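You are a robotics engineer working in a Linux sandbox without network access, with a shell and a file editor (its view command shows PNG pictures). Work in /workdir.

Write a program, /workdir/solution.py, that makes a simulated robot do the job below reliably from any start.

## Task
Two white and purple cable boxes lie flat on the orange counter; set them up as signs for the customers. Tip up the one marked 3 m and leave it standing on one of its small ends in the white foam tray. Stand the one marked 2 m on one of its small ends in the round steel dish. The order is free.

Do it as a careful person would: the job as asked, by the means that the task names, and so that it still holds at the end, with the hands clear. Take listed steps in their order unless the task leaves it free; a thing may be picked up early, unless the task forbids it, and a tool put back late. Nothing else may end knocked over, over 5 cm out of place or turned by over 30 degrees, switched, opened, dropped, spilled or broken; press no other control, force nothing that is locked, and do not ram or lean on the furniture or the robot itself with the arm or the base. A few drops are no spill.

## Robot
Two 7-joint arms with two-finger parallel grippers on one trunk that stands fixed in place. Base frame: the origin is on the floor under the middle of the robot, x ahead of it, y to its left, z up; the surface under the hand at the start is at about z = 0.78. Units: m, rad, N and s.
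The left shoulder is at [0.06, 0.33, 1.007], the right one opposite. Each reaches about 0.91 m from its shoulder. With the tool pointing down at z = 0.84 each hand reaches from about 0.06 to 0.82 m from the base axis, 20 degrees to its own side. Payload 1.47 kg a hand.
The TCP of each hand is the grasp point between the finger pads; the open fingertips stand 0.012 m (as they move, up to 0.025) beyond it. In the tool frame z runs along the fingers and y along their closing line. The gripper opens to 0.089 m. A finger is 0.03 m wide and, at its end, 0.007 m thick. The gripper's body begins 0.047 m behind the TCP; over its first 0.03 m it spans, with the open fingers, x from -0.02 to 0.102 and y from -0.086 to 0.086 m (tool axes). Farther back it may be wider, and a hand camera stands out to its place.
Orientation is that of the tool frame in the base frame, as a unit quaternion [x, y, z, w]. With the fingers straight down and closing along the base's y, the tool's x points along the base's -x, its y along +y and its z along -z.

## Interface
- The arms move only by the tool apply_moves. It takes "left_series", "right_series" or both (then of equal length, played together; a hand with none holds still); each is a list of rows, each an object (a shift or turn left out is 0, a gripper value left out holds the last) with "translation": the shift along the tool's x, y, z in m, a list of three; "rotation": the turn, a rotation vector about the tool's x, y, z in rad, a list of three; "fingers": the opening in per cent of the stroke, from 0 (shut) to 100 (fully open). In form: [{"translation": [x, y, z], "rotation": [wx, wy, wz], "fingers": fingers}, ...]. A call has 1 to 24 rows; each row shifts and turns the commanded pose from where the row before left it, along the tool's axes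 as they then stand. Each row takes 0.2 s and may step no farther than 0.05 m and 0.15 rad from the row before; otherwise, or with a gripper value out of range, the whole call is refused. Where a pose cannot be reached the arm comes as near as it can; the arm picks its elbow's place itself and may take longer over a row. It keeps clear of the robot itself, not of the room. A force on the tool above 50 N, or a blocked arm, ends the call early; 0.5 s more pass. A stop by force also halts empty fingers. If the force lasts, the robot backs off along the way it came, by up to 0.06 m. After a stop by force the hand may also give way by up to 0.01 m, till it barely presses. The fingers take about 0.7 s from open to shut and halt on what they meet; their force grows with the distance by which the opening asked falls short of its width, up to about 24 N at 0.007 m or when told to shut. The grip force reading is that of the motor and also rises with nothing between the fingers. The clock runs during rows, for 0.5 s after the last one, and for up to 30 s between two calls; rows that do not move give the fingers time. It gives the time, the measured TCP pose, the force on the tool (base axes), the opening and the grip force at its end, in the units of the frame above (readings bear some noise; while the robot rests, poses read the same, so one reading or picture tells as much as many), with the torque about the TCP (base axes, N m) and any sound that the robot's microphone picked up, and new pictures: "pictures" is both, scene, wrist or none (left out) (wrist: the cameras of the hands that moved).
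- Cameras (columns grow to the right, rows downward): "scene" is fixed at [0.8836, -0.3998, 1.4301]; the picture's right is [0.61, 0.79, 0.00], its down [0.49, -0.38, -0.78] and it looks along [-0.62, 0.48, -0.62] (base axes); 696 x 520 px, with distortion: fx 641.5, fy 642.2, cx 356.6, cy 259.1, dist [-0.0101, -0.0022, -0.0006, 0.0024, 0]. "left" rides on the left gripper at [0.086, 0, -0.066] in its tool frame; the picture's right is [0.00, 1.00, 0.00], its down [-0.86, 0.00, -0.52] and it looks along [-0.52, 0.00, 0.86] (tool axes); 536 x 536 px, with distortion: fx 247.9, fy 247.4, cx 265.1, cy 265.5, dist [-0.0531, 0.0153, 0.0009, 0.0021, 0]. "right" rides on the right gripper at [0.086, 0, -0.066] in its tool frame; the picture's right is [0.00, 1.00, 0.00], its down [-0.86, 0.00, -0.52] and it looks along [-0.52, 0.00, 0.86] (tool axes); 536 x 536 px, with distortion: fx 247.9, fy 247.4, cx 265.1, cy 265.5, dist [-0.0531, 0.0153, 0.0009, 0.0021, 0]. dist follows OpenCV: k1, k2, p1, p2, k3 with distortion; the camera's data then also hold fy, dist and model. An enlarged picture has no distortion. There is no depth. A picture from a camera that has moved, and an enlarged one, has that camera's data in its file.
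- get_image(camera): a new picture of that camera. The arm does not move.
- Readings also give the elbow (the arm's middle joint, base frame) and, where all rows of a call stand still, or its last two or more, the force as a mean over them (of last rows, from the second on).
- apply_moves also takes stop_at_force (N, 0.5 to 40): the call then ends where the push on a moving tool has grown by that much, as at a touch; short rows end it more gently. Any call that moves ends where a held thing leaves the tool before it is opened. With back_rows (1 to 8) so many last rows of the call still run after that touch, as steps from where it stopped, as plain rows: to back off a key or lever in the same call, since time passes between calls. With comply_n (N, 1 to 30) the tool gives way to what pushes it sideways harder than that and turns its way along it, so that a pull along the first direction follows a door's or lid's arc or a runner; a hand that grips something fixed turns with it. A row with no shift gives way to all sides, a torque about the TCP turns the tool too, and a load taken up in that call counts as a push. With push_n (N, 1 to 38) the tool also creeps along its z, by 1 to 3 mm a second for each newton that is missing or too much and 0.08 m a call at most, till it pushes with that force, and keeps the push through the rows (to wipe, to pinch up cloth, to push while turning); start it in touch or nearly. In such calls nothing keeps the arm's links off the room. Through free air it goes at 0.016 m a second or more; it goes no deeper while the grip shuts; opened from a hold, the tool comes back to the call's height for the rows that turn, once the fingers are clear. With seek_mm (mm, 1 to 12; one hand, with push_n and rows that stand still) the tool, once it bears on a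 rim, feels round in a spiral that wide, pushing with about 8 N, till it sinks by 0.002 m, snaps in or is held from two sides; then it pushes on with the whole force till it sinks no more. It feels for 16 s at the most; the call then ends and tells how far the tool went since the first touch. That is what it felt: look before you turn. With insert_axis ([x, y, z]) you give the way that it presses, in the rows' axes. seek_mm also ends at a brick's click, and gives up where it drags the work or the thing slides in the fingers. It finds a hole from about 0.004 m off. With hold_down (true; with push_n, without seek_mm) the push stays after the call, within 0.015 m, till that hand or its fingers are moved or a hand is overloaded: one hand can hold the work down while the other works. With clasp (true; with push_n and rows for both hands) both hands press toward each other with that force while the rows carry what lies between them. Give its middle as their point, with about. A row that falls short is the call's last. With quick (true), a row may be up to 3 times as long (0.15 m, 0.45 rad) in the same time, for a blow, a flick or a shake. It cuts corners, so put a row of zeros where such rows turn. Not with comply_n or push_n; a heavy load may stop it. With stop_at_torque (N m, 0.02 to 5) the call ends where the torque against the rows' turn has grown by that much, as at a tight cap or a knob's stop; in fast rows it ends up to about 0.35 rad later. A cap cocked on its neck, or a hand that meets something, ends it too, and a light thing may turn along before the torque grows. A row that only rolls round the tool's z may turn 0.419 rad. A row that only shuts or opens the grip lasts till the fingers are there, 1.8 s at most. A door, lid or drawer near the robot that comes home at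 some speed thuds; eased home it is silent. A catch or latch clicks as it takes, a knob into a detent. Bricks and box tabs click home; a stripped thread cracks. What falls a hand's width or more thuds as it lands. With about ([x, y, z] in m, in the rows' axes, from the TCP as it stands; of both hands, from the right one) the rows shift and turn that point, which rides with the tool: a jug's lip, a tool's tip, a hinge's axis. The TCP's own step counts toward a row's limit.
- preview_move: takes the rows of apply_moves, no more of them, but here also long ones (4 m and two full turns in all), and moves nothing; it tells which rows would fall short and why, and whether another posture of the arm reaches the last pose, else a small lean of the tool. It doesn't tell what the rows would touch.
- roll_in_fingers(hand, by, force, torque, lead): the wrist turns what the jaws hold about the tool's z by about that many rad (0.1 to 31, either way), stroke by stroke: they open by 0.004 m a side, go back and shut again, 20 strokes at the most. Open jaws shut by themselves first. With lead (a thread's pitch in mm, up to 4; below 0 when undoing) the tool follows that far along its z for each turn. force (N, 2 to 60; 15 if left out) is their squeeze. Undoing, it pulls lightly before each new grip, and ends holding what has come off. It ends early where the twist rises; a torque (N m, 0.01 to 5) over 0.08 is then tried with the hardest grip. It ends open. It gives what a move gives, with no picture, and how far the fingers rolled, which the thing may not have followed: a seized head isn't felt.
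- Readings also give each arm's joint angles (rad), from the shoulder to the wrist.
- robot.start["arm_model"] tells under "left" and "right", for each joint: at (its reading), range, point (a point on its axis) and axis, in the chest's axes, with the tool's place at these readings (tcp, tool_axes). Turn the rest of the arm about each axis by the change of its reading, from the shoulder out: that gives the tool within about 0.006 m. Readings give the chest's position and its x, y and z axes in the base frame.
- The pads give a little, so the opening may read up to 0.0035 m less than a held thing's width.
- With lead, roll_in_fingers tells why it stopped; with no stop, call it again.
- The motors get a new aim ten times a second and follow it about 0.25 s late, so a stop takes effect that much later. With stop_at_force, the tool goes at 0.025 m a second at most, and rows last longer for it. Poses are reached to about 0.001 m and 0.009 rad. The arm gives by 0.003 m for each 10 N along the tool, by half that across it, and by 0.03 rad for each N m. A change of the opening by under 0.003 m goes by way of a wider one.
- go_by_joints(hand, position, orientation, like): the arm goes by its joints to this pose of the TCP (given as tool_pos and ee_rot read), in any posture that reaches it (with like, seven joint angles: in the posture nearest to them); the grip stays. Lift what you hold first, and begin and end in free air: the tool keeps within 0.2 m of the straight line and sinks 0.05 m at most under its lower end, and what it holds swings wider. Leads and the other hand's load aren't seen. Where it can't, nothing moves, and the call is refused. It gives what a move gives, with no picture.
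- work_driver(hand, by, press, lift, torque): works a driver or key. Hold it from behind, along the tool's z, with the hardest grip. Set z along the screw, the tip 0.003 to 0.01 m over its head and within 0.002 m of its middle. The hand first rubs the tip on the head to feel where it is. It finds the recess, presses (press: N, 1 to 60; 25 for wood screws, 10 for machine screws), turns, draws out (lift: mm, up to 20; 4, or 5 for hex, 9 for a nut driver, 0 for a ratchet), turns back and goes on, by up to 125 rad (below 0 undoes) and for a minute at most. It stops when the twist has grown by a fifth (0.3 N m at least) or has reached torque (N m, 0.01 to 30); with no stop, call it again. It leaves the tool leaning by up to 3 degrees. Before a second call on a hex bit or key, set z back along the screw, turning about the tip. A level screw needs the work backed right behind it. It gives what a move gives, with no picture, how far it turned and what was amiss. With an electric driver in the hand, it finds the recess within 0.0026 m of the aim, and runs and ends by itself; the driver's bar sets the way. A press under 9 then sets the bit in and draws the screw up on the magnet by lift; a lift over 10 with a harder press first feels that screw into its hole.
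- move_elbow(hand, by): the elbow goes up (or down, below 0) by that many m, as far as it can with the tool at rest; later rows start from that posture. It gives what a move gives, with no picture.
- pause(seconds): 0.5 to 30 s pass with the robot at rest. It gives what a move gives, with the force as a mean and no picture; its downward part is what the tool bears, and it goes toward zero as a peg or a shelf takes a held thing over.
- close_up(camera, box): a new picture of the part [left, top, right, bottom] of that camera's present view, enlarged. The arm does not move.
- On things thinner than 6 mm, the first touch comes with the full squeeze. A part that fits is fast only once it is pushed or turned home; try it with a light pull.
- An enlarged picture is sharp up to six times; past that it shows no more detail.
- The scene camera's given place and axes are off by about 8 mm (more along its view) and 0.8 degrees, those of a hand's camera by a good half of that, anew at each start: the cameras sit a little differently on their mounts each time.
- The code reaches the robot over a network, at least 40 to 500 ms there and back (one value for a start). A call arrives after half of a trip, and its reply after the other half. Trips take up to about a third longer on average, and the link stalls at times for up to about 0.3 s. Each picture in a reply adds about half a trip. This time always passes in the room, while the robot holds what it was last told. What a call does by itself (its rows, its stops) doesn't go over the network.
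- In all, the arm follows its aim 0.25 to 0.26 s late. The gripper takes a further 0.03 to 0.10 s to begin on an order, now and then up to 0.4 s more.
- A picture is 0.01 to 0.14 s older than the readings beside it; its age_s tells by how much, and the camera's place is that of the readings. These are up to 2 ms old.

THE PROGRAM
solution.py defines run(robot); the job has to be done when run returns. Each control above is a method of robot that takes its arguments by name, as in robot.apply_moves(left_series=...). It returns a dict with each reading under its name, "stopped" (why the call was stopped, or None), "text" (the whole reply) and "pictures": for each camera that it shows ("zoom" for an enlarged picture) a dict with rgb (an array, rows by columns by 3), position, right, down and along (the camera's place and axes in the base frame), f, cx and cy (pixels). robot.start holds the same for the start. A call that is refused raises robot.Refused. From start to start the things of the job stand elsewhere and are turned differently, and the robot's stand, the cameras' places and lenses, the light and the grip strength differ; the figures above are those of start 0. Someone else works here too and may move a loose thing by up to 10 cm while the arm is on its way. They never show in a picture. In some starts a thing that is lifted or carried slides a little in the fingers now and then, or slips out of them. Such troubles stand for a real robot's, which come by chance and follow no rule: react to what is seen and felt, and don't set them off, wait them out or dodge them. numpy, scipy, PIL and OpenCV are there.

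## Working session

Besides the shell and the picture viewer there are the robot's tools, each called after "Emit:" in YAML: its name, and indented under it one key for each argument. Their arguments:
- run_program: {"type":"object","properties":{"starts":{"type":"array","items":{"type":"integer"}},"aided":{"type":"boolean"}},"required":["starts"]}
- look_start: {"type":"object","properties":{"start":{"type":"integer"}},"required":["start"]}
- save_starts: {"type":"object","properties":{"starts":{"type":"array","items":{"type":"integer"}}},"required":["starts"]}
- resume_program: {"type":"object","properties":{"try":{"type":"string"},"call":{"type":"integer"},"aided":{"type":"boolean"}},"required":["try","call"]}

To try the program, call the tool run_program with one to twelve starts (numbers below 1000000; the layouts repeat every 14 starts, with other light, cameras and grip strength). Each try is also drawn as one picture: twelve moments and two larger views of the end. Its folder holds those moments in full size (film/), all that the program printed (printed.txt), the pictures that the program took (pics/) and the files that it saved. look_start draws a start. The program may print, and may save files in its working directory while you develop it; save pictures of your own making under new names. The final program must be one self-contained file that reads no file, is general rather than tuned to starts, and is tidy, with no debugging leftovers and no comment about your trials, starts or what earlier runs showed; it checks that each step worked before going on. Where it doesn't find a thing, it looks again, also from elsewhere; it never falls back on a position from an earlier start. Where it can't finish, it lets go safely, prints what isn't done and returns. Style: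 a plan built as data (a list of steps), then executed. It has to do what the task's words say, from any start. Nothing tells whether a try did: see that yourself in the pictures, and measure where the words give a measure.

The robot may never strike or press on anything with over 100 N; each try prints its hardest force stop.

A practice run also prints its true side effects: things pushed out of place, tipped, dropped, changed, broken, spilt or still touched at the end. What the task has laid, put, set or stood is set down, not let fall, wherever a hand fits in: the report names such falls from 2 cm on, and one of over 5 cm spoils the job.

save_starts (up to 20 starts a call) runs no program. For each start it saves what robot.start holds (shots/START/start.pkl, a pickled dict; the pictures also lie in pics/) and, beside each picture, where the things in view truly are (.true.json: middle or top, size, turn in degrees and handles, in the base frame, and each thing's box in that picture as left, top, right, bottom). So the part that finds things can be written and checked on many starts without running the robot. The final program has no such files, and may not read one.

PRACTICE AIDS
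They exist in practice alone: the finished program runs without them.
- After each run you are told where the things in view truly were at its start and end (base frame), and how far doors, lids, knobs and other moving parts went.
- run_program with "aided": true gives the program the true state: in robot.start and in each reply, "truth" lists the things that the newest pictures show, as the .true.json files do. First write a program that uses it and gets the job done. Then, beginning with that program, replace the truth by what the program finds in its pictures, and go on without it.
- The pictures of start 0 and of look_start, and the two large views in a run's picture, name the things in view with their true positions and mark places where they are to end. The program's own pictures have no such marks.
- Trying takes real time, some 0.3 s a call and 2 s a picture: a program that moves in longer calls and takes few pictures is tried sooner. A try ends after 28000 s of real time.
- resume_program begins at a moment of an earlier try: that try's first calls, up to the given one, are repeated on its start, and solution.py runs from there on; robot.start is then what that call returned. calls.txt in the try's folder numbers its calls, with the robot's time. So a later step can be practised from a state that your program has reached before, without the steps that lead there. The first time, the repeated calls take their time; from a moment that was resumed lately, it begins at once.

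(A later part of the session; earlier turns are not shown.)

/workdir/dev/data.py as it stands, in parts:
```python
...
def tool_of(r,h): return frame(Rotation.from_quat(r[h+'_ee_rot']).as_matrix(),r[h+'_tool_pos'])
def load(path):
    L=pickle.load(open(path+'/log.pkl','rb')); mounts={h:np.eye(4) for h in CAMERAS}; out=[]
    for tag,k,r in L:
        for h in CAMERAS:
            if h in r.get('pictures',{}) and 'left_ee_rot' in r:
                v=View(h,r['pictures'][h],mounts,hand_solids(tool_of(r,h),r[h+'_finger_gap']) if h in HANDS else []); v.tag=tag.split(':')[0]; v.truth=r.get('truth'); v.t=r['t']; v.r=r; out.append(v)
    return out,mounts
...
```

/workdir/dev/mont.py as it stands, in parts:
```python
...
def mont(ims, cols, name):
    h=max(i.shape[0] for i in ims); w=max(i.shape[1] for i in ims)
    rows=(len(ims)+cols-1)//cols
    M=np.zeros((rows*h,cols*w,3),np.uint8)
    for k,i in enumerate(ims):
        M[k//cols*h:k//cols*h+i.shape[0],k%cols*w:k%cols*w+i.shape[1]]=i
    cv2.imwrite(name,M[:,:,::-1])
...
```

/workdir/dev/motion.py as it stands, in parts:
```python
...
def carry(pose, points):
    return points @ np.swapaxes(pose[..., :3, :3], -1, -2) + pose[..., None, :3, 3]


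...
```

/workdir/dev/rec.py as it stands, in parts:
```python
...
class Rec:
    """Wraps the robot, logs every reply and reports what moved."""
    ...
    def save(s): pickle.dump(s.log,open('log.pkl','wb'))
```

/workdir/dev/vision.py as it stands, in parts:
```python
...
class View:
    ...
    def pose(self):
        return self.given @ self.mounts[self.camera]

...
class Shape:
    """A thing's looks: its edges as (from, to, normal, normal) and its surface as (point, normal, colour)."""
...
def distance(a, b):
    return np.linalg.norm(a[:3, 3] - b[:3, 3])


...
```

```bash
cd /workdir; cat dev/control.py; cat dev/rec.py; cat solution.py
```

```text
from vision import *

Sign = namedtuple("Sign", "digit holder shape floor width slack")
SIGNS = (Sign("3", "white foam tray", TRAY, floor=0.004, width=0.08, slack=0.008),
         Sign("2", "round steel dish", DISH, floor=0.009, width=np.inf, slack=0.002))
ROUNDS = 14
STROKE = 0.089
HAND_CAMERA = np.array([0.086, 0.0, -0.066])
LOOKOUTS = ((0.38, 0.2, 0.3, 0.0), (0.5, 0.32, np.pi / 2, 0.55), (0.6, 0.14, np.pi, 0.3))
LOOKOUT_SHIFTS = ((0.0, 0.0), (0.04, -0.1), (-0.03, 0.1))


class Setback(Exception):
    """A step didn't work; the job goes on from a new survey."""


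def parking(hand):
    return tool_pose((0.2, SIDE[hand] * 0.66, 1.15), SIDE[hand] * np.pi / 2, 0)


def lookouts(hand, shift):
    for x, y, yaw, tilt in LOOKOUTS:
        pose = tool_pose((x + shift[0], SIDE[hand] * (y + shift[1]), TRANSIT), SIDE[hand] * yaw, tilt)
        yield shifted(pose, -(pose[:3, :3] @ HAND_CAMERA) * (1, 1, 0))


def rows_through(poses):
    steps = [inv(a) @ b for a, b in zip(poses, poses[1:])]
    return [{"translation": step[:3, 3].tolist(), "rotation": turn_of(step[:3, :3]).tolist()} for step in steps]


def stands_on(box, floor, tilt):
    """Whether a box is upright within so many degrees, with its foot down on a holder's floor."""
    return abs(box[2, 1]) > np.cos(np.radians(tilt)) and box[2, 3] - BOX[1] / 2 < COUNTER + floor + 0.006


class Worker:
    def __init__(self, robot):
        self.robot, self.state = robot, robot.start
        self.arms = {hand: Arm(robot.start, hand) for hand in HANDS}
        for hand, other in zip(HANDS, HANDS[::-1]):
            self.arms[other].avoid = self.arms[hand].skeleton(self.arms[hand].postures(parking(hand))[0])
        self.mounts, self.calibrated = dict.fromkeys(CAMERAS, np.eye(4)), False
        self.boxes, self.holders, self.last_seen, self.blind_surveys = {}, {}, {}, 0
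        self.hand, self.trail = HANDS[0], []
        self.carved = self.relief = self.ways = self.way = self.shape = self.held = self.view = None

    @property
    def tool(self):
        return frame(Rotation.from_quat(self.state[f"{self.hand}_ee_rot"]).as_matrix(), self.state[f"{self.hand}_tool_pos"])

    @property
    def gap(self):
        return self.state[f"{self.hand}_finger_gap"]

    def send(self, rows, **options):
        self.state = self.robot.apply_moves(**{f"{self.hand}_series": rows}, **options)

    def move(self, poses, step=0.04, **options):
        """Moves the hand through the poses and gives the distance by which it missed the last."""
        path = [self.tool]
        for pose in poses:
            path += between(path[-1], pose, step)
        rows = rows_through(path)
        for first in range(0, len(rows), 24):
            self.send(rows[first:first + 24], **options)
            if self.state["stopped"]:
                break
        return distance(self.tool, path[-1])

    def travel(self, poses):
        if self.move(poses) > 0.008 or self.state["stopped"]:
            raise Setback(self.state["stopped"] or f"the {self.hand} hand fell short")

    def jump(self, pose, posture=None):
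        postures = self.arms[self.hand].postures(pose) if posture is None else [posture]
        like = {"like": postures[0].tolist()} if postures else {}
        self.state = self.robot.go_by_joints(hand=self.hand, position=pose[:3, 3].tolist(),
                                             orientation=Rotation.from_matrix(pose[:3, :3]).as_quat().tolist(), **like)
        if distance(self.tool, pose) > 0.02:
            raise Setback(f"the {self.hand} arm didn't arrive")

    def park(self):
        if distance(self.tool, parking(self.hand)) > 0.02:
            if self.tool[2, 3] < TRANSIT - 0.03:
                self.move(rising(self.tool)[1:], step=0.02)
            self.jump(parking(self.hand))

    def look(self):
        self.send([{}], pictures="wrist")
        self.view = View(self.hand, self.state["pictures"][self.hand], self.mounts, hand_solids(self.tool, self.gap))
        return self.view

    def grips_box(self):
        return abs(self.gap - np.abs(self.way.grasp[:3, 1]) @ BOX) < 0.006

    def sight_held(self, sign):
        """Measures anew how the box sits in the fingers, as it may have slid, and gives its pose."""
        for wide in (1, 2):
            view = self.look()
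            if not self.grips_box():
                raise Setback("the box slipped out of the fingers")
            spread = wide * leeway(self.held[1, :3], 0.011, 0.001, 0.12, 0.01)
            box, match = self.shape.fit([view], self.tool @ self.held, spread)
            if match[0] > 0.5:
                self.held, self.last_seen[sign.digit] = inv(self.tool) @ box, box
                return box
        raise Setback("the box in the hand can't be made out")

    def sight_holder(self, sign, box):
        expected, view = self.holders[sign], self.view.behind(carry(box, BOX_CORNERS))
        holder, match = fit_resting(sign.shape, [view], expected)
        if match[0] < 0.45 or distance(holder, expected) > 0.02:
            raise Setback(f"the {sign.holder} is no longer where it was")
        return holder

    def is_set(self, sign):
        if sign.digit not in self.boxes or sign not in self.holders:
            return False
        box = self.boxes[sign.digit]
        inside = np.abs((inv(self.holders[sign]) @ box)[:2, 3]) < sign.shape.size[:2] / 2 - BOX[2] / 2
        return inside.all() and stands_on(box, sign.floor, tilt=7)

    # The steps of the plan

    def clear_hands(self, sign):
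        """Lays a box that is still held back where it came from, and parks both hands."""
        trail, self.trail = self.trail, []
        if trail and self.grips_box():
            self.move([shifted(pose, 0.02 * UP) for pose in [self.tool] + trail[:0:-1]])
            self.move(trail[:1], step=0.004, stop_at_force=8)
        for self.hand in (self.hand, *HANDS):
            if self.gap < STROKE - 0.004:
                self.let_go(sign)
            self.park()

    def survey(self, sign):
        """Finds the boxes, the holders and what stands in the way, from other places if it missed one before."""
        self.boxes, views = {}, []
        for self.hand in HANDS:
            for pose in lookouts(self.hand, LOOKOUT_SHIFTS[self.blind_surveys % len(LOOKOUT_SHIFTS)]):
                self.jump(pose)
                views.append(self.look())
            self.park()
        views.append(View("scene", self.robot.get_image(camera="scene")["pictures"]["scene"], self.mounts))
        if not self.calibrated:
            self.calibrated = calibrate(views, self.mounts) > 150
            views = [view.behind() for view in views]
        if self.calibrated:
            boxes = find_boxes(views, list(self.last_seen.values()))
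            self.boxes, self.carved = name_boxes(views, boxes, self.last_seen), carve(views)
            self.last_seen.update(self.boxes)
            views = [view.behind(*[carry(box, BOX_CORNERS) for box in boxes]) for view in views]
            found = {s: find_holder(s.shape, views, [self.holders[s]] if s in self.holders else []) for s in SIGNS}
            self.holders = {s: pose for s, pose in found.items() if pose is not None}
        self.blind_surveys += len(self.boxes) + len(self.holders) < 4

    def plan_way(self, sign):
        if sign.digit not in self.boxes or sign not in self.holders:
            raise Setback(f"the box or the {sign.holder} wasn't found")
        things = [(CABLE_BOX, pose) for digit, pose in self.boxes.items() if digit != sign.digit]
        things += [(s.shape, pose) for s, pose in self.holders.items()]
        self.relief = relief_round(self.carved, things, self.boxes[sign.digit])
        self.ways = plan_ways(self.arms, self.boxes[sign.digit], self.holders[sign], sign, self.relief)

    def reach_over(self, sign):
        """Brings a hand high over the box, in a posture from which the robot can go the whole way."""
        for way in self.ways[:10]:
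            if way.hand != self.hand:
                self.park()
            self.hand, self.way = way.hand, way
            try:
                self.jump(way.down[0], way.posture)
            except self.robot.Refused:
                continue
            rows = rows_through([self.tool, way.down[-1], *way.over[::2], way.up[0], way.up[-1]])
            if not any("fall short" in key for key in self.robot.preview_move(**{f"{self.hand}_series": rows})):
                return
        raise Setback("no arm has a way from the box to its place")

    def take_hold(self, sign):
        """Comes down in stages, making sure of the box at each, and grips it."""
        box = self.boxes[sign.digit]
        for height, allowed in ((0.09, 0.012), (0.045, 0.005)):
            self.travel([shifted(box @ self.way.grasp, height * UP)])
            seen, match = fit_resting(CABLE_BOX, [self.look()], box)
            if match[0] < 0.55 or distance(seen, box) > allowed:
                raise Setback("the box is no longer where it was")
            votes = digit_votes([self.view], seen)
            if votes[sign.digit] < max(votes.values()) - 0.1:
                raise Setback("this box bears the other number")
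            box = frame(seen[:3, :3], np.r_[seen[:2, 3], box[2, 3]])
        if self.move([box @ self.way.grasp], step=0.005, stop_at_force=8) > 0.007:
            raise Setback("the fingers met something on the way down")
        self.send([{"fingers": 0}])
        box, match = fit_resting(CABLE_BOX, [self.look()], seen)
        if not self.grips_box() or match[0] < 0.5:
            raise Setback("the fingers didn't get the box")
        self.shape, self.held, self.trail = box_shape(print_lines(self.view, box)), inv(self.tool) @ box, [self.tool]

    def tip_up(self, sign):
        """Lifts the box and carries it over its holder, turning it upright."""
        over = self.way.over
        lift = shifted(self.tool, (over[0, 2, 3] - self.tool[2, 3]) * UP)
        for stage, part in enumerate((lift[None], over[1:15], over[15:])):
            lack = self.relief.lack(carry(part @ self.held, BOX_SHAPE), 0.02).max() + CLEARANCE
            part = shifted(part, max(lack, 0) * UP)
            self.travel(part)
            self.trail += list(part)
            self.sight_held(sign)
            if stage == 0 and (np.abs(inv(self.held)[:3, 3]) - BOX / 2).max() > 0.004:
                raise Setback("the box has slid to the fingertips")

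    def set_down(self, sign):
        """Lines the box up over its holder and lowers it until it stands there."""
        box, hover = self.tool @ self.held, COUNTER + sign.shape.size[2] + CLEARANCE + BOX[1] / 2
        for _ in range(12):
            aim, tilt = self.sight_holder(sign, box)[:2, 3], uprighting(box, self.way.end)
            if np.linalg.norm(aim - box[:2, 3]) < sign.slack and np.linalg.norm(tilt) < np.radians(1):
                depth = box[2, 3] - BOX[1] / 2 - COUNTER - sign.floor + 0.008
                self.move([shifted(self.tool, -depth * UP)], step=0.003, stop_at_force=3)
                box = self.sight_held(sign)
                if stands_on(box, sign.floor, tilt=2.5):
                    self.trail = []
                    return
                self.travel([shifted(self.tool, (hover - box[2, 3]) * UP)])
            else:
                self.travel([frame(turn(tilt) @ box[:3, :3], np.r_[aim, hover]) @ inv(self.held)])
            box = self.sight_held(sign)
        raise Setback(f"the box doesn't come to stand in the {sign.holder}")

    def let_go(self, sign):
        self.send([{"fingers": min(100 * (self.gap + 0.008) / STROKE, 100)}])
        self.send([{"fingers": 100}])

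    def confirm(self, sign):
        if not self.is_set(sign):
            raise Setback(f"the box isn't seen standing in the {sign.holder}")


LOOK = (Worker.clear_hands, Worker.survey)
TRANSFER = (Worker.plan_way, Worker.reach_over, Worker.take_hold, Worker.tip_up, Worker.set_down, Worker.let_go)


def build_plan(signs):
    return [(step, sign) for sign in signs for step in (*TRANSFER, *LOOK, Worker.confirm)]


def execute(worker, plan, setbacks):
    """Runs the steps in their order and tells whether all of them worked."""
    for step, sign in plan:
        try:
            step(worker, sign)
        except (Setback, worker.robot.Refused) as trouble:
            print(f"{step.__name__}{f' ({sign.digit} m)' if sign else ''}: {trouble}")
            setbacks[sign] += 1
            return False
    return True


def run(robot):
    worker, setbacks = Worker(robot), Counter()
    for _ in range(ROUNDS):
        if execute(worker, [(step, None) for step in LOOK], setbacks):
            todo = sorted((sign for sign in SIGNS if not worker.is_set(sign)), key=lambda sign: setbacks[sign] // 4)
            if execute(worker, build_plan(todo), setbacks) and all(map(worker.is_set, SIGNS)):
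                print("Both boxes stand in their places.")
                return
    execute(worker, [(Worker.clear_hands, None)], setbacks)
    for sign in SIGNS:
        if not worker.is_set(sign):
            print(f"Not done: the {sign.digit} m box doesn't stand in the {sign.holder}.")
import pickle,numpy as np
class Rec:
    """Wraps the robot, logs every reply and reports what moved."""
    def __init__(s,robot,quiet=False):
        s._r=robot; s.start=robot.start; s.Refused=robot.Refused; s.log=[('start',{},robot.start)]; s.tag=''; s.quiet=quiet
    def __getattr__(s,name):
        f=getattr(s._r,name)
        def call(**k):
            r=f(**k); s.log.append((s.tag+':'+name,{a:b for a,b in k.items()},r)); return r
        return call
    def save(s): pickle.dump(s.log,open('log.pkl','wb'))
import sys; sys.path.insert(0,'/workdir/dev')
from aided1 import *
def go(robot):
    b=Bot(robot); b.jump('left',park('left')); b.jump('right',park('right')); b.look('left','scene','scene')
    T=robot.start['truth']
    def near(p): return min(b.things('boxed cable'),key=lambda t:np.linalg.norm(np.array(t['centre'])-p))
    for k,name in ((0,'tray'),(1,'dish')):
      box=[t for t in T if t['name']=='boxed cable'][k]; tg=[t for t in T if name in t['name']][0]
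      for attempt in range(4):
        box=near(box['centre'])
        if box['tilt']>3: print('## tilted',box); break
        P=plan_transfer(b.arms,truth_pose(box),np.array([*tg['centre'][:2],0.786]),truth_relief(b.last['truth']+[t for t in T if t['name']!='boxed cable'],box),0.045,lambda s:3*np.abs(s[:,0,2]+1))
        c,w,t,(h,posture,path,_,grasp,end,spin,lean)=P[0]
        high=path[0].copy(); high[2,3]=1.0
        b.jump(h,high,posture,'high'); b.follow(h,path[:3],'pre'); b.last=robot.pause(seconds=1.5)
        if np.linalg.norm(np.array(near(box['centre'])['centre'])-box['centre'])>0.003:
            print('## MOVED'); b.follow(h,[high],'up'); b.jump(h,park(h)); continue
        b.follow(h,path[3:5],'down',stop_at_force=8)
        b.grip(h,0,'shut'); t0=b.last['t']; p0=b.pose(h)[:3,3]; prev=None; ok=True; print('## grasp',name,b.last[h+'_grip_force'])
        for i in range(5,34,2):
            ok=b.follow(h,path[i-1:i+1][1 if i==5 else 0:],'carry')
            bx=near(b.pose(h)[:3,3]); loc=carry(inv(b.pose(h)),np.array([bx['centre']]))[0]*1000
            dt=bx['tilt']-90*(i-5)/28
            if prev is None or np.abs(loc-prev).max()>1.6 or not ok: print('##',i,f"t {b.last['t']-t0:.1f} moved {np.linalg.norm(b.pose(h)[:3,3]-p0):.3f}",loc.round(),f'tilt {bx["tilt"]} d {dt:.0f}',bx['foot_top_z'],b.last[h+'_finger_gap'],b.last[h+'_grip_force'],(b.last['stopped'] or '')[30:70]); prev=loc
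            if not ok: break
        if ok:
            held=near(b.pose(h)[:3,3]); axis=turn(np.radians(held['yaw'])*UP)[:,0]
            fix=frame(turn(axis*np.radians(90-held['tilt'])),np.array([*tg['centre'][:2],0.89]))@inv(frame(origin=held['centre']))@b.pose(h)
            b.follow(h,[fix],'fix'); b.follow(h,[shifted(fix,[0,0,-0.045])],'touch',stop_at_force=3,step=0.004)
            b.grip(h,88,'open')
        b.grip(h,100,'open'); b.follow(h,[backed(b.pose(h),0.08)],'leave'); Z=b.pose(h); Z[2,3]=1.0; b.follow(h,[Z],'up'); b.jump(h,park(h))
        if ok: break
def run(robot):
    import contextlib
    r=Rec(robot)
    with open('out.txt','w') as f, contextlib.redirect_stdout(f):
        try: go(r)
        except Exception as e: print('## crash',repr(e))
```

```bash
cd /workdir; cat dev/aid.py dev/truth.py dev/data.py dev/mont.py; cat > dev/harness.py <<'EOF'
"""Dev only: runs control.run with logging."""
import sys, time, pickle, contextlib, traceback
import numpy as np
import control
from control import *
from rec import Rec

def describe(pose):
    return np.round(pose[:3,3],4).tolist(), round(float(np.degrees(np.arctan2(pose[1,0],pose[0,0]))),1), round(float(np.degrees(np.arccos(np.clip(pose[2,2],-1,1)))),1)

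def go(robot, keep=True):
    r=Rec(robot)
    states=[]
    def execute(worker, plan, setbacks):
        for step, sign in plan:
            r.tag=step.__name__; n0=len(r.log); c0=time.process_time()
            try:
                step(worker, sign)
                ok=True
            except (Setback, robot.Refused) as trouble:
                print('!!',step.__name__, sign and sign.digit, repr(trouble)); setbacks[sign]+=1; ok=False
            print(f'-- {step.__name__} {sign and sign.digit} calls {n0}-{len(r.log)-1} t={worker.state["t"]:.1f} cpu={time.process_time()-c0:.1f}',flush=True)
            if step.__name__=='survey':
                for d,p in worker.boxes.items(): print('   box',d,*describe(p))
                for s,p in worker.holders.items(): print('   holder',s.holder,*describe(p))
                states.append(dict(at=len(r.log),carved=worker.carved,mounts=dict(worker.mounts),boxes=dict(worker.boxes),holders={s.digit:p for s,p in worker.holders.items()}))
            if step.__name__=='reach_over' and ok:
                w=worker.way; print('   way',w.hand,'cost',round(float(w.cost),2),'end',w.end,'of',len(worker.ways),'rank',[i for i,x in enumerate(worker.ways) if x is w])
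            if not ok: return False
        return True
    control.execute=execute
    fit=Shape.fit
    def loud(self,views,pose,spread):
        p,m=fit(self,views,pose,spread)
        if r.tag not in ('survey',): print(f'      fit call {len(r.log)-1} size {self.size[1]:.2f} match {m.round(2)} moved {1000*distance(p,pose):.1f}',*describe(p))
        return p,m
    Shape.fit=loud
    with open('out.txt','w') as f, contextlib.redirect_stdout(f):
        try: control.run(r)
        except Exception: traceback.print_exc(file=f)
    if keep:
        r.save(); pickle.dump(states,open('states.pkl','wb'))
    lines=open('out.txt').read().splitlines()
    print('\n'.join(l for l in lines if l.startswith('!!') or not l.startswith((' ','--'))))
EOF
cat > solution.py <<'EOF'
import sys; sys.path.insert(0,'/workdir/dev')
import harness
def run(robot):
    harness.go(robot)
EOF
```

```text
from motion import *
def truth_pose(t):
    return frame(turn(np.radians(t['yaw'])*UP),t['centre'])
def truth_relief(T,skip=None):
    C=Relief.cells(); H=np.full(Relief.SHAPE,COUNTER,'f4')
    for t in T:
        if t is skip or 'size' not in t or 'yaw' not in t: continue
        l=(C-t['centre'][:2])@turn(np.radians(t['yaw'])*UP)[:2,:2]
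        s=np.array(t['size'][:2])/2
        if t.get('tilt',0)>60: s=np.array([0.035,0.015])
        m=np.linalg.norm(l,axis=2)<s[0] if t['name'] in('pen pot','steel screw dish') else (np.abs(l)<s).all(2)
        H[m]=np.maximum(H[m],t['foot_top_z'][1])
    return Relief(H)
def tray_fit(yaw):
    def fit(stood):
        th=np.arctan2(stood[:,1,0],stood[:,0,0])-yaw
        span=0.07*np.abs(np.sin(th))+0.03*np.abs(np.cos(th))
        return 100*np.maximum(span-0.05,0)+0.3*np.abs(np.sin(2*th))
    return fit
def dish_fit(stood): return 0.3*np.abs(stood[:,0,0])
import json,pickle,numpy as np,sys
def truth(s):
    T=[]
    for c in ['scene','left','right']:
        for t in json.load(open(f'/workdir/shots/{s}/pics/000_{c}.true.json'))['things']:
            if 'centre' in t and not any(u['name']==t['name'] and u['centre']==t['centre'] for u in T): T.append(t)
    return T
if __name__=='__main__':
  others={}
  for s in range(20):
    d=pickle.load(open(f'shots/{s}/start.pkl','rb'))
    line=f"{s:2d} "
    for t in sorted(truth(s),key=lambda t:t['name']):
        if t['name'] in('boxed cable','foam screen tray','steel screw dish','pen pot'):
            line+=f"{t['name'][:4]} {t['centre']} {t.get('yaw','')} | "
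        others.setdefault(t['name'],[]).append((s,t['centre'],t.get('size')))
    print(line)
  for k,v in others.items(): print(k,v[0],len(v), set(str(x[2]) for x in v))
import pickle,glob,re,time
from vision import *
np.set_printoptions(precision=2,suppress=True,linewidth=170)
def tool_of(r,h): return frame(Rotation.from_quat(r[h+'_ee_rot']).as_matrix(),r[h+'_tool_pos'])
def load(path):
    L=pickle.load(open(path+'/log.pkl','rb')); mounts={h:np.eye(4) for h in CAMERAS}; out=[]
    for tag,k,r in L:
        for h in CAMERAS:
            if h in r.get('pictures',{}) and 'left_ee_rot' in r:
                v=View(h,r['pictures'][h],mounts,hand_solids(tool_of(r,h),r[h+'_finger_gap']) if h in HANDS else []); v.tag=tag.split(':')[0]; v.truth=r.get('truth'); v.t=r['t']; v.r=r; out.append(v)
    return out,mounts
def survey_of(V): return [v for v in V if v.tag in('start','survey') and v.camera!='scene']+[[v for v in V if v.tag=='scene' and v.camera=='scene'][0]]
def calibrated(path):
    import os
    V,m=load(path); f=path+'/mounts.pkl'
    if os.path.exists(f): m.update(pickle.load(open(f,'rb')))
    else:
        t=time.time(); n=calibrate(survey_of(V),m); print('calib',n,round(time.time()-t,1),[np.r_[x[:3,3]*1e3,np.degrees(turn_of(x[:3,:3]))].round(1) for x in m.values()]); pickle.dump(m,open(f,'wb'))
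    W=[v.behind() for v in V]
    for v,w in zip(V,W): w.tag,w.truth,w.t,w.r=v.tag,v.truth,v.t,v.r
    return W
RUNS=sorted(glob.glob('/workdir/runs/00[45]_start*'),key=lambda p:int(p.split('start')[1]))
def draw(v,shape,pose,im=None,col=(0,255,0),k=1):
    if im is None: im=cv2.resize(v.rgb,None,fx=k,fy=k,interpolation=cv2.INTER_CUBIC)
    px,n,seen=shape.outline(v,pose)
    for p,s in zip(px,seen):
        if s>0.3: cv2.circle(im,tuple(np.rint(((p+.5)*k-.5)*4).astype(int)),4,col,-1,cv2.LINE_AA,2)
    return im
import pickle, numpy as np, cv2, sys
def mont(ims, cols, name):
    h=max(i.shape[0] for i in ims); w=max(i.shape[1] for i in ims)
    rows=(len(ims)+cols-1)//cols
    M=np.zeros((rows*h,cols*w,3),np.uint8)
    for k,i in enumerate(ims):
        M[k//cols*h:k//cols*h+i.shape[0],k%cols*w:k%cols*w+i.shape[1]]=i
    cv2.imwrite(name,M[:,:,::-1])
if __name__=='__main__':
  for cam in ['scene','left','right']:
    for part,rng in enumerate([range(0,6),range(6,12),range(12,18)]):
        ims=[]
        for s in rng:
            d=pickle.load(open(f'shots/{s}/start.pkl','rb'))
            im=d['pictures'][cam]['rgb'].copy()
            cv2.putText(im,str(s),(5,25),0,1,(255,255,0),2)
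            ims.append(im)
        mont(ims,3,f'dev/m_{cam}{part}.png')
```

Emit:
run_program:
  starts: [0]
  aided: true

```text
start 0: the program ran to its end; ended at 300 s after 139 calls; force stops 0; side effects: none; picture: runs/008_start0/film.png
truly, at the start (base frame, m): boxed cable middle [0.392, -0.186, 0.795], turned 55.0 degrees; foam screen tray middle [0.61, 0.1, 0.787], turned 84.0 degrees; boxed cable middle [0.408, -0.003, 0.795], turned 82.0 degrees; steel screw dish middle [0.436, 0.185, 0.792], turned 76.0 degrees; pen pot middle [0.6, 0.28, 0.829], turned 90.0 degrees; phone middle [0.615, -0.115, 0.784], turned 162.0 degrees; opening pick middle [0.698, 0.21, 0.78], turned 110.0 degrees; alcohol bottle cap middle [0.79, 0.214, 0.898], turned -110.0 degrees; opening pick middle [0.707, 0.169, 0.78], turned -120.0 degrees; boxed screen guard middle [0.582, -0.395, 0.795], turned -173.0 degrees; phone middle [0.575, -0.4, 0.784], turned 176.0 degrees
truly, at the end (base frame, m): boxed cable middle [0.612, 0.101, 0.854], turned -97.0 degrees; foam screen tray middle [0.61, 0.1, 0.787], turned 84.0 degrees; boxed cable middle [0.435, 0.187, 0.859], turned 147.0 degrees; steel screw dish middle [0.435, 0.188, 0.792], turned 72.0 degrees; new phone screen middle [0.39, 0.55, 0.781], turned 90.0 degrees
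truly, parts that move: UV lamp start button slides from 0 (shut) to 2 (open) mm: -0 at the start, -0 to -0 on the way, -0 at the end; glue remover rod turns from 0 (shut) to 360 (open) degrees: 0 at the start, 0 to 0 on the way, 0 at the end; tweezers spring leg turns from 0 (shut) to 3 (open) degrees: -0 at the start, -0 to -0 on the way, -0 at the end; contact cleaner spray button slides from 0 (shut) to 2 (open) mm: -0 at the start, -0 to -0 on the way, -0 at the end
!! take_hold 3 Setback('the box is no longer where it was')
Both boxes stand in their places.
```

```bash
cd /workdir; cat runs/008_start0/out.txt; cat runs/008_start0/calls.txt | head -5
```

```text
-- clear_hands None calls 1-2 t=5.2 cpu=0.1
-- survey None calls 3-17 t=34.3 cpu=10.1
   box 3 [0.3923, -0.1857, 0.7945] 55.3 0.2
   box 2 [0.4083, -0.0021, 0.7946] 81.6 0.1
   holder white foam tray [0.611, 0.1006, 0.7877] -95.9 0.4
   holder round steel dish [0.4362, 0.1864, 0.7904] 72.0 0.1
-- plan_way 3 calls 18-17 t=34.3 cpu=2.0
-- reach_over 3 calls 18-19 t=50.1 cpu=0.0
   way left cost 2.97 end [0. 1. 0.] of 406 rank [0]
      fit call 21 size 0.14 match [0.85 0.9 ] moved 1.5 [0.3923, -0.185, 0.7959] 55.3 0.1
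      fit call 23 size 0.14 match [ 0.19 -0.29] moved 3.7 [0.3887, -0.1848, 0.7956] 45.9 0.1
!! take_hold 3 Setback('the box is no longer where it was')
-- take_hold 3 calls 20-23 t=55.3 cpu=0.4
-- clear_hands None calls 24-25 t=63.4 cpu=0.0
-- survey None calls 26-40 t=90.2 cpu=8.8
   box 3 [0.342, -0.2369, 0.7951] 45.8 0.8
   box 2 [0.4085, -0.0022, 0.7948] 81.6 0.2
   holder white foam tray [0.6111, 0.1005, 0.7879] -95.9 0.4
   holder round steel dish [0.4363, 0.1863, 0.7905] 72.0 0.1
-- plan_way 3 calls 41-40 t=90.2 cpu=2.0
-- reach_over 3 calls 41-42 t=105.1 cpu=0.0
   way left cost 3.13 end [0. 1. 0.] of 432 rank [0]
      fit call 44 size 0.14 match [0.84 0.9 ] moved 1.2 [0.3414, -0.236, 0.7957] 45.8 0.8
      fit call 46 size 0.14 match [0.85 0.86] moved 0.6 [0.3413, -0.236, 0.7957] 45.8 0.6
      fit call 49 size 0.14 match [0.83 0.82] moved 0.4 [0.3414, -0.2356, 0.7959] 45.7 0.6
-- take_hold 3 calls 43-49 t=115.5 cpu=0.6
      fit call 51 size 0.14 match [0.85 0.81] moved 0.3 [0.3413, -0.2352, 0.8251] 45.7 0.6
      fit call 54 size 0.14 match [0.83 0.83] moved 1.3 [0.4773, -0.0688, 0.8987] 154.5 45.4
      fit call 57 size 0.14 match [0.79 0.83] moved 2.4 [0.612, 0.1025, 0.8914] -96.2 89.8
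-- tip_up 3 calls 50-57 t=133.4 cpu=0.8
      fit call 57 size 0.09 match [0.56 0.87] moved 7.9 [0.6093, 0.1038, 0.7809] -95.2 0.3
      fit call 59 size 0.14 match [0.78 0.82] moved 0.1 [0.6133, 0.1022, 0.8555] -96.2 89.8
-- set_down 3 calls 58-59 t=138.6 cpu=0.5
-- let_go 3 calls 60-61 t=140.9 cpu=0.0
-- clear_hands 3 calls 62-63 t=149.8 cpu=0.0
-- survey 3 calls 64-78 t=178.2 cpu=6.6
   box 2 [0.4083, -0.0021, 0.7947] 81.6 0.2
   box 3 [0.613, 0.1019, 0.8538] -96.3 90.1
   holder white foam tray [0.6109, 0.1003, 0.788] -95.7 0.6
   holder round steel dish [0.4361, 0.1864, 0.7905] 72.0 0.2
-- confirm 3 calls 79-78 t=178.2 cpu=0.0
-- plan_way 2 calls 79-78 t=178.2 cpu=1.7
-- reach_over 2 calls 79-80 t=191.2 cpu=0.0
   way left cost 1.68 end [0. 1. 0.] of 589 rank [0]
      fit call 82 size 0.14 match [0.85 0.9 ] moved 0.8 [0.4081, -0.0021, 0.7955] 81.7 0.1
      fit call 84 size 0.14 match [0.85 0.89] moved 1.1 [0.408, -0.002, 0.7958] 81.7 0.1
      fit call 87 size 0.14 match [0.83 0.85] moved 1.0 [0.4083, -0.001, 0.7957] 81.5 0.2
-- take_hold 2 calls 81-87 t=201.5 cpu=0.6
      fit call 89 size 0.14 match [0.83 0.84] moved 0.5 [0.4078, -0.0005, 0.824] 81.5 0.3
      fit call 91 size 0.14 match [0.83 0.81] moved 0.8 [0.4225, 0.0924, 0.8895] 114.3 44.6
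      fit call 93 size 0.14 match [0.78 0.82] moved 1.0 [0.4371, 0.1864, 0.8997] 146.6 89.5
-- tip_up 2 calls 88-93 t=212.5 cpu=0.8
      fit call 93 size 0.09 match [0.73 0.86] moved 2.4 [0.4369, 0.1862, 0.7928] 72.0 0.2
      fit call 95 size 0.14 match [0.57 0.76] moved 0.9 [0.4368, 0.187, 0.8604] 146.6 84.6
      fit call 97 size 0.14 match [0.78 0.81] moved 1.1 [0.4365, 0.1871, 0.8991] 146.6 89.7
      fit call 97 size 0.09 match [0.75 0.87] moved 2.8 [0.4361, 0.1879, 0.7929] 72.0 0.2
      fit call 99 size 0.14 match [0.56 0.76] moved 1.3 [0.436, 0.1875, 0.8603] 146.6 84.6
      fit call 101 size 0.14 match [0.78 0.81] moved 1.5 [0.4368, 0.1865, 0.8992] 146.5 89.7
      fit call 101 size 0.09 match [0.75 0.87] moved 3.1 [0.4358, 0.1882, 0.793] 72.0 0.2
      fit call 103 size 0.14 match [0.57 0.78] moved 1.3 [0.4368, 0.1877, 0.8602] 146.5 84.9
      fit call 105 size 0.14 match [0.79 0.81] moved 1.1 [0.4364, 0.1871, 0.8999] 146.5 89.8
      fit call 105 size 0.09 match [0.74 0.89] moved 3.1 [0.4363, 0.1884, 0.7928] 72.0 0.2
      fit call 107 size 0.14 match [0.57 0.78] moved 1.3 [0.4359, 0.1873, 0.8599] 146.5 84.7
      fit call 109 size 0.14 match [0.78 0.81] moved 1.4 [0.4358, 0.1873, 0.8998] 146.5 89.7
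      fit call 109 size 0.09 match [0.74 0.87] moved 3.3 [0.4353, 0.1887, 0.7927] 72.0 0.2
      fit call 111 size 0.14 match [0.53 0.76] moved 2.2 [0.4351, 0.1864, 0.8593] 146.7 83.6
      fit call 113 size 0.14 match [0.78 0.81] moved 2.1 [0.4353, 0.1877, 0.901] 146.5 89.7
      fit call 113 size 0.09 match [0.73 0.85] moved 3.4 [0.4356, 0.1889, 0.7928] 72.0 0.2
      fit call 115 size 0.14 match [0.56 0.75] moved 1.2 [0.4354, 0.1876, 0.8597] 146.5 84.8
      fit call 117 size 0.14 match [0.78 0.81] moved 1.1 [0.4347, 0.1876, 0.8995] 146.5 89.7
      fit call 117 size 0.09 match [0.72 0.87] moved 3.1 [0.4355, 0.1885, 0.7928] 72.0 0.2
      fit call 119 size 0.14 match [0.35 0.83] moved 6.1 [0.4331, 0.1835, 0.8564] 146.7 77.0
      fit call 120 size 0.14 match [0.76 0.68] moved 0.1 [0.4355, 0.1872, 0.8606] 146.4 90.0
-- set_down 2 calls 94-120 t=260.8 cpu=4.5
-- let_go 2 calls 121-122 t=263.2 cpu=0.0
-- clear_hands 2 calls 123-124 t=271.0 cpu=0.0
-- survey 2 calls 125-139 t=299.8 cpu=10.8
   box 3 [0.6132, 0.1017, 0.8539] -96.4 90.1
   box 2 [0.4356, 0.1876, 0.8599] 146.7 89.8
   holder white foam tray [0.6112, 0.1004, 0.7879] -95.9 0.3
   holder round steel dish [0.4354, 0.1887, 0.7906] -32.0 0.1
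-- confirm 2 calls 140-139 t=299.8 cpu=0.0
Both boxes stand in their places.
1 2.4 s go_by_joints
2 5.2 s go_by_joints
3 7.7 s go_by_joints
4 9.2 s apply_moves
5 10.9 s go_by_joints
```

View /workdir/runs/008_start0/film.png

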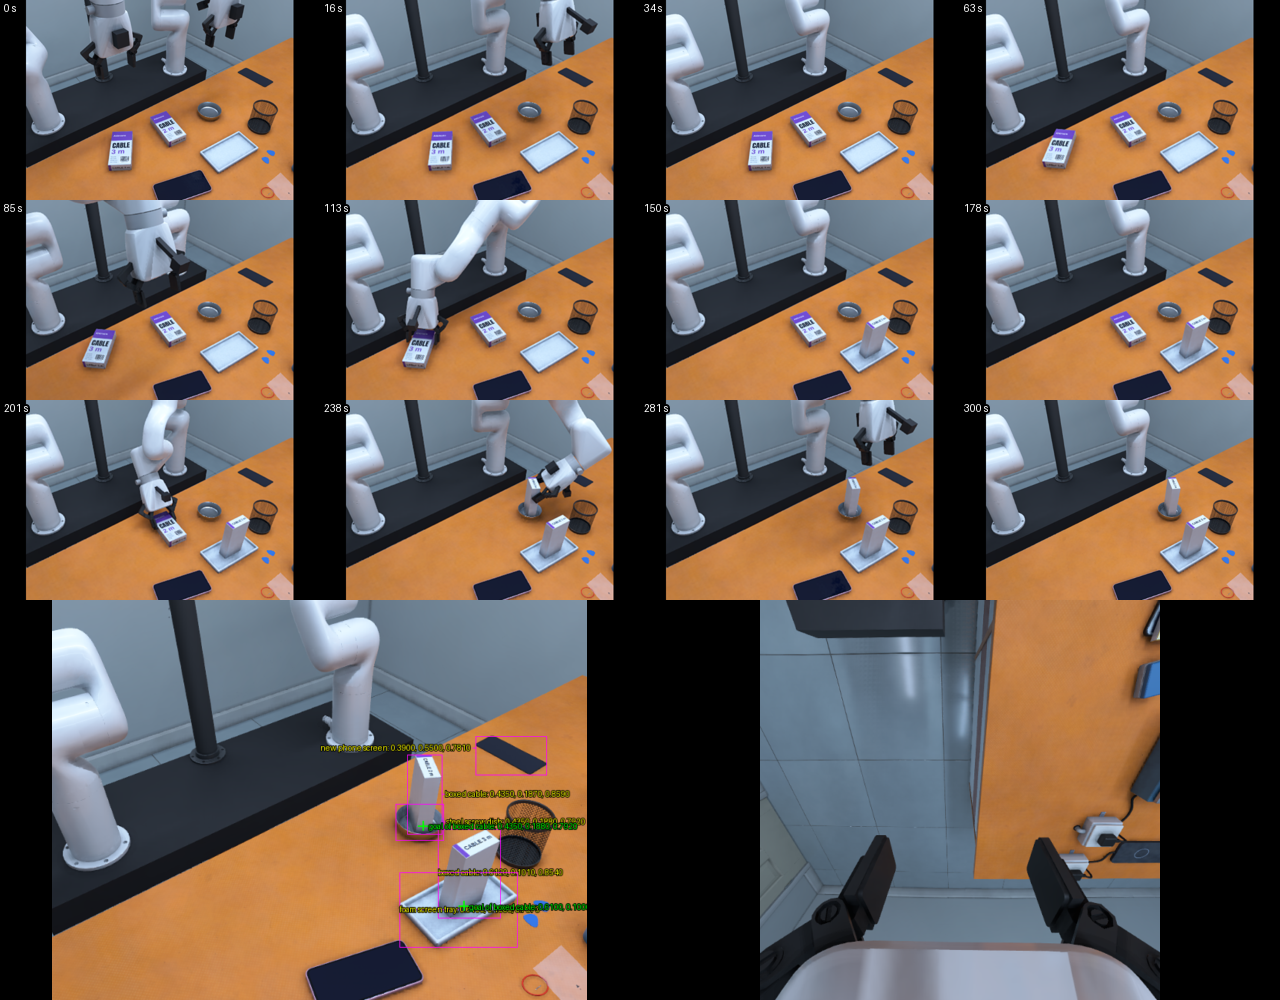

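```bash
cd /workdir; cat > dev/calls.py <<'EOF'
import sys,pickle; sys.path.insert(0,'/workdir/dev')
from data import *
L=pickle.load(open(sys.argv[1]+'/log.pkl','rb')); a,b=int(sys.argv[2]),int(sys.argv[3])
for i in range(a,min(b+1,len(L))):
    tag,k,r=L[i]
    h='left' if 'left_series' in k or k.get('hand')=='left' else 'right'
    if h+'_tool_pos' not in r: print(i,tag); continue
    T=tool_of(r,h)
    s=f"{i} {tag.split(':')[0]} {h[0]} n={len(k.get(h+'_series',[]))} t={r['t']:.1f} p={np.array(r[h+'_tool_pos']).round(4).tolist()} F={r[h+'_contact_force']} gap={r[h+'_finger_gap']} {(r['stopped'] or '')[:60]}"
    B=[t for t in r.get('truth') or [] if t['name']=='boxed cable']
    if B and r.get('pictures'):
        t=min(B,key=lambda t:np.linalg.norm(np.array(t['centre'])-T[:3,3]))
        s+=f" | {t['centre']} tilt {t.get('tilt')} foot {t['foot_top_z'][0]} loc {(1000*carry(inv(T),np.array([t['centre']]))[0]).round(1)}"
    print(s)
EOF
python3 dev/calls.py runs/008_start0 56 61;python3 dev/calls.py runs/008_start0 92 100; python3 dev/calls.py runs/008_start0 116 122; python3 - <<'EOF'
import sys,pickle; sys.path.insert(0,'/workdir/dev')
from mont import mont
L=pickle.load(open('/workdir/runs/008_start0/log.pkl','rb'))
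mont([L[i][2]['pictures']['left']['rgb'] for i in (93,95,119,120,57,59)],3,'/workdir/dev/g.png')
EOF
```

```text
56 tip_up l n=4 t=132.6 p=[0.6016, 0.1019, 0.9205] F=[0.0, -0.6, -0.9] gap=0.0701 
57 tip_up l n=1 t=133.4 p=[0.6013, 0.1017, 0.9204] F=[0.3, -0.4, 0.0] gap=0.0701  | [0.612, 0.101, 0.89] tilt 89 foot 0.82 loc [22.4  0.3 23.1]
58 set_down l n=16 t=137.8 p=[0.6027, 0.1014, 0.8844] F=[0.4, -0.4, 1.1] gap=0.0701 stopped in row 16 (left hand): the force on the tool changed
59 set_down l n=1 t=138.6 p=[0.6027, 0.1014, 0.8844] F=[0.0, -0.1, 0.6] gap=0.0701  | [0.613, 0.101, 0.854] tilt 89 foot 0.784 loc [22.7  0.6 22.7]
60 let_go l n=1 t=139.9 p=[0.6026, 0.1014, 0.8843] F=[0.1, -0.2, -0.7] gap=0.0782 
61 let_go l n=1 t=140.9 p=[0.6026, 0.1014, 0.8844] F=[-0.1, 0.8, -0.5] gap=0.0889 
92 tip_up l n=14 t=211.6 p=[0.4421, 0.1942, 0.9291] F=[-0.1, 0.4, -1.4] gap=0.07 
93 tip_up l n=1 t=212.5 p=[0.4422, 0.1945, 0.9293] F=[-0.6, 0.7, 0.6] gap=0.07  | [0.437, 0.186, 0.898] tilt 90 foot 0.828 loc [16.5  0.5 28.4]
94 set_down l n=17 t=216.7 p=[0.4419, 0.1946, 0.8906] F=[0.9, -0.1, -0.6] gap=0.07 stopped in row 16 (left hand): the force on the tool changed
95 set_down l n=1 t=217.5 p=[0.4419, 0.1946, 0.8908] F=[-2.2, 0.5, 0.2] gap=0.07  | [0.436, 0.186, 0.86] tilt 90 foot 0.79 loc [15.8  0.  28.4]
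96 set_down l n=1 t=218.6 p=[0.4415, 0.1948, 0.9286] F=[0.7, -1.4, -1.3] gap=0.07 
97 set_down l n=1 t=219.5 p=[0.4418, 0.1951, 0.9284] F=[-0.1, 0.5, -0.5] gap=0.07  | [0.436, 0.187, 0.898] tilt 90 foot 0.828 loc [15.9 -0.4 27.7]
98 set_down l n=17 t=223.7 p=[0.4407, 0.1952, 0.8904] F=[-1.1, 0.6, -0.3] gap=0.07 stopped in row 16 (left hand): the force on the tool changed
99 set_down l n=1 t=224.5 p=[0.4408, 0.1951, 0.8907] F=[0.2, 0.4, 0.6] gap=0.07  | [0.435, 0.187, 0.86] tilt 90 foot 0.79 loc [16.1 -0.4 27.9]
100 set_down l n=1 t=225.7 p=[0.4416, 0.1945, 0.9286] F=[0.1, 0.5, -1.0] gap=0.07 
116 set_down l n=1 t=253.7 p=[0.4394, 0.1958, 0.9286] F=[-0.6, -0.6, -1.0] gap=0.07 
117 set_down l n=1 t=254.6 p=[0.4397, 0.1957, 0.9289] F=[-0.8, -0.5, -0.5] gap=0.07  | [0.434, 0.187, 0.898] tilt 90 foot 0.828 loc [16.   0.  28.4]
118 set_down l n=17 t=258.9 p=[0.4404, 0.1954, 0.8898] F=[0.1, 0.6, -0.7] gap=0.07 stopped in row 16 (left hand): the force on the tool changed
119 set_down l n=1 t=259.7 p=[0.4404, 0.1954, 0.8899] F=[0.0, 0.6, 0.9] gap=0.07  | [0.435, 0.187, 0.859] tilt 90 foot 0.789 loc [16.3  0.1 28.1]
120 set_down l n=1 t=260.8 p=[0.4404, 0.1954, 0.89] F=[0.0, 0.0, 0.8] gap=0.07  | [0.435, 0.187, 0.859] tilt 90 foot 0.789 loc [16.3  0.1 28.2]
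121 let_go l n=1 t=262.1 p=[0.4404, 0.1953, 0.89] F=[0.5, 0.1, 0.3] gap=0.078 
122 let_go l n=1 t=263.2 p=[0.4404, 0.1953, 0.89] F=[-0.8, 0.1, -0.3] gap=0.0887 
```

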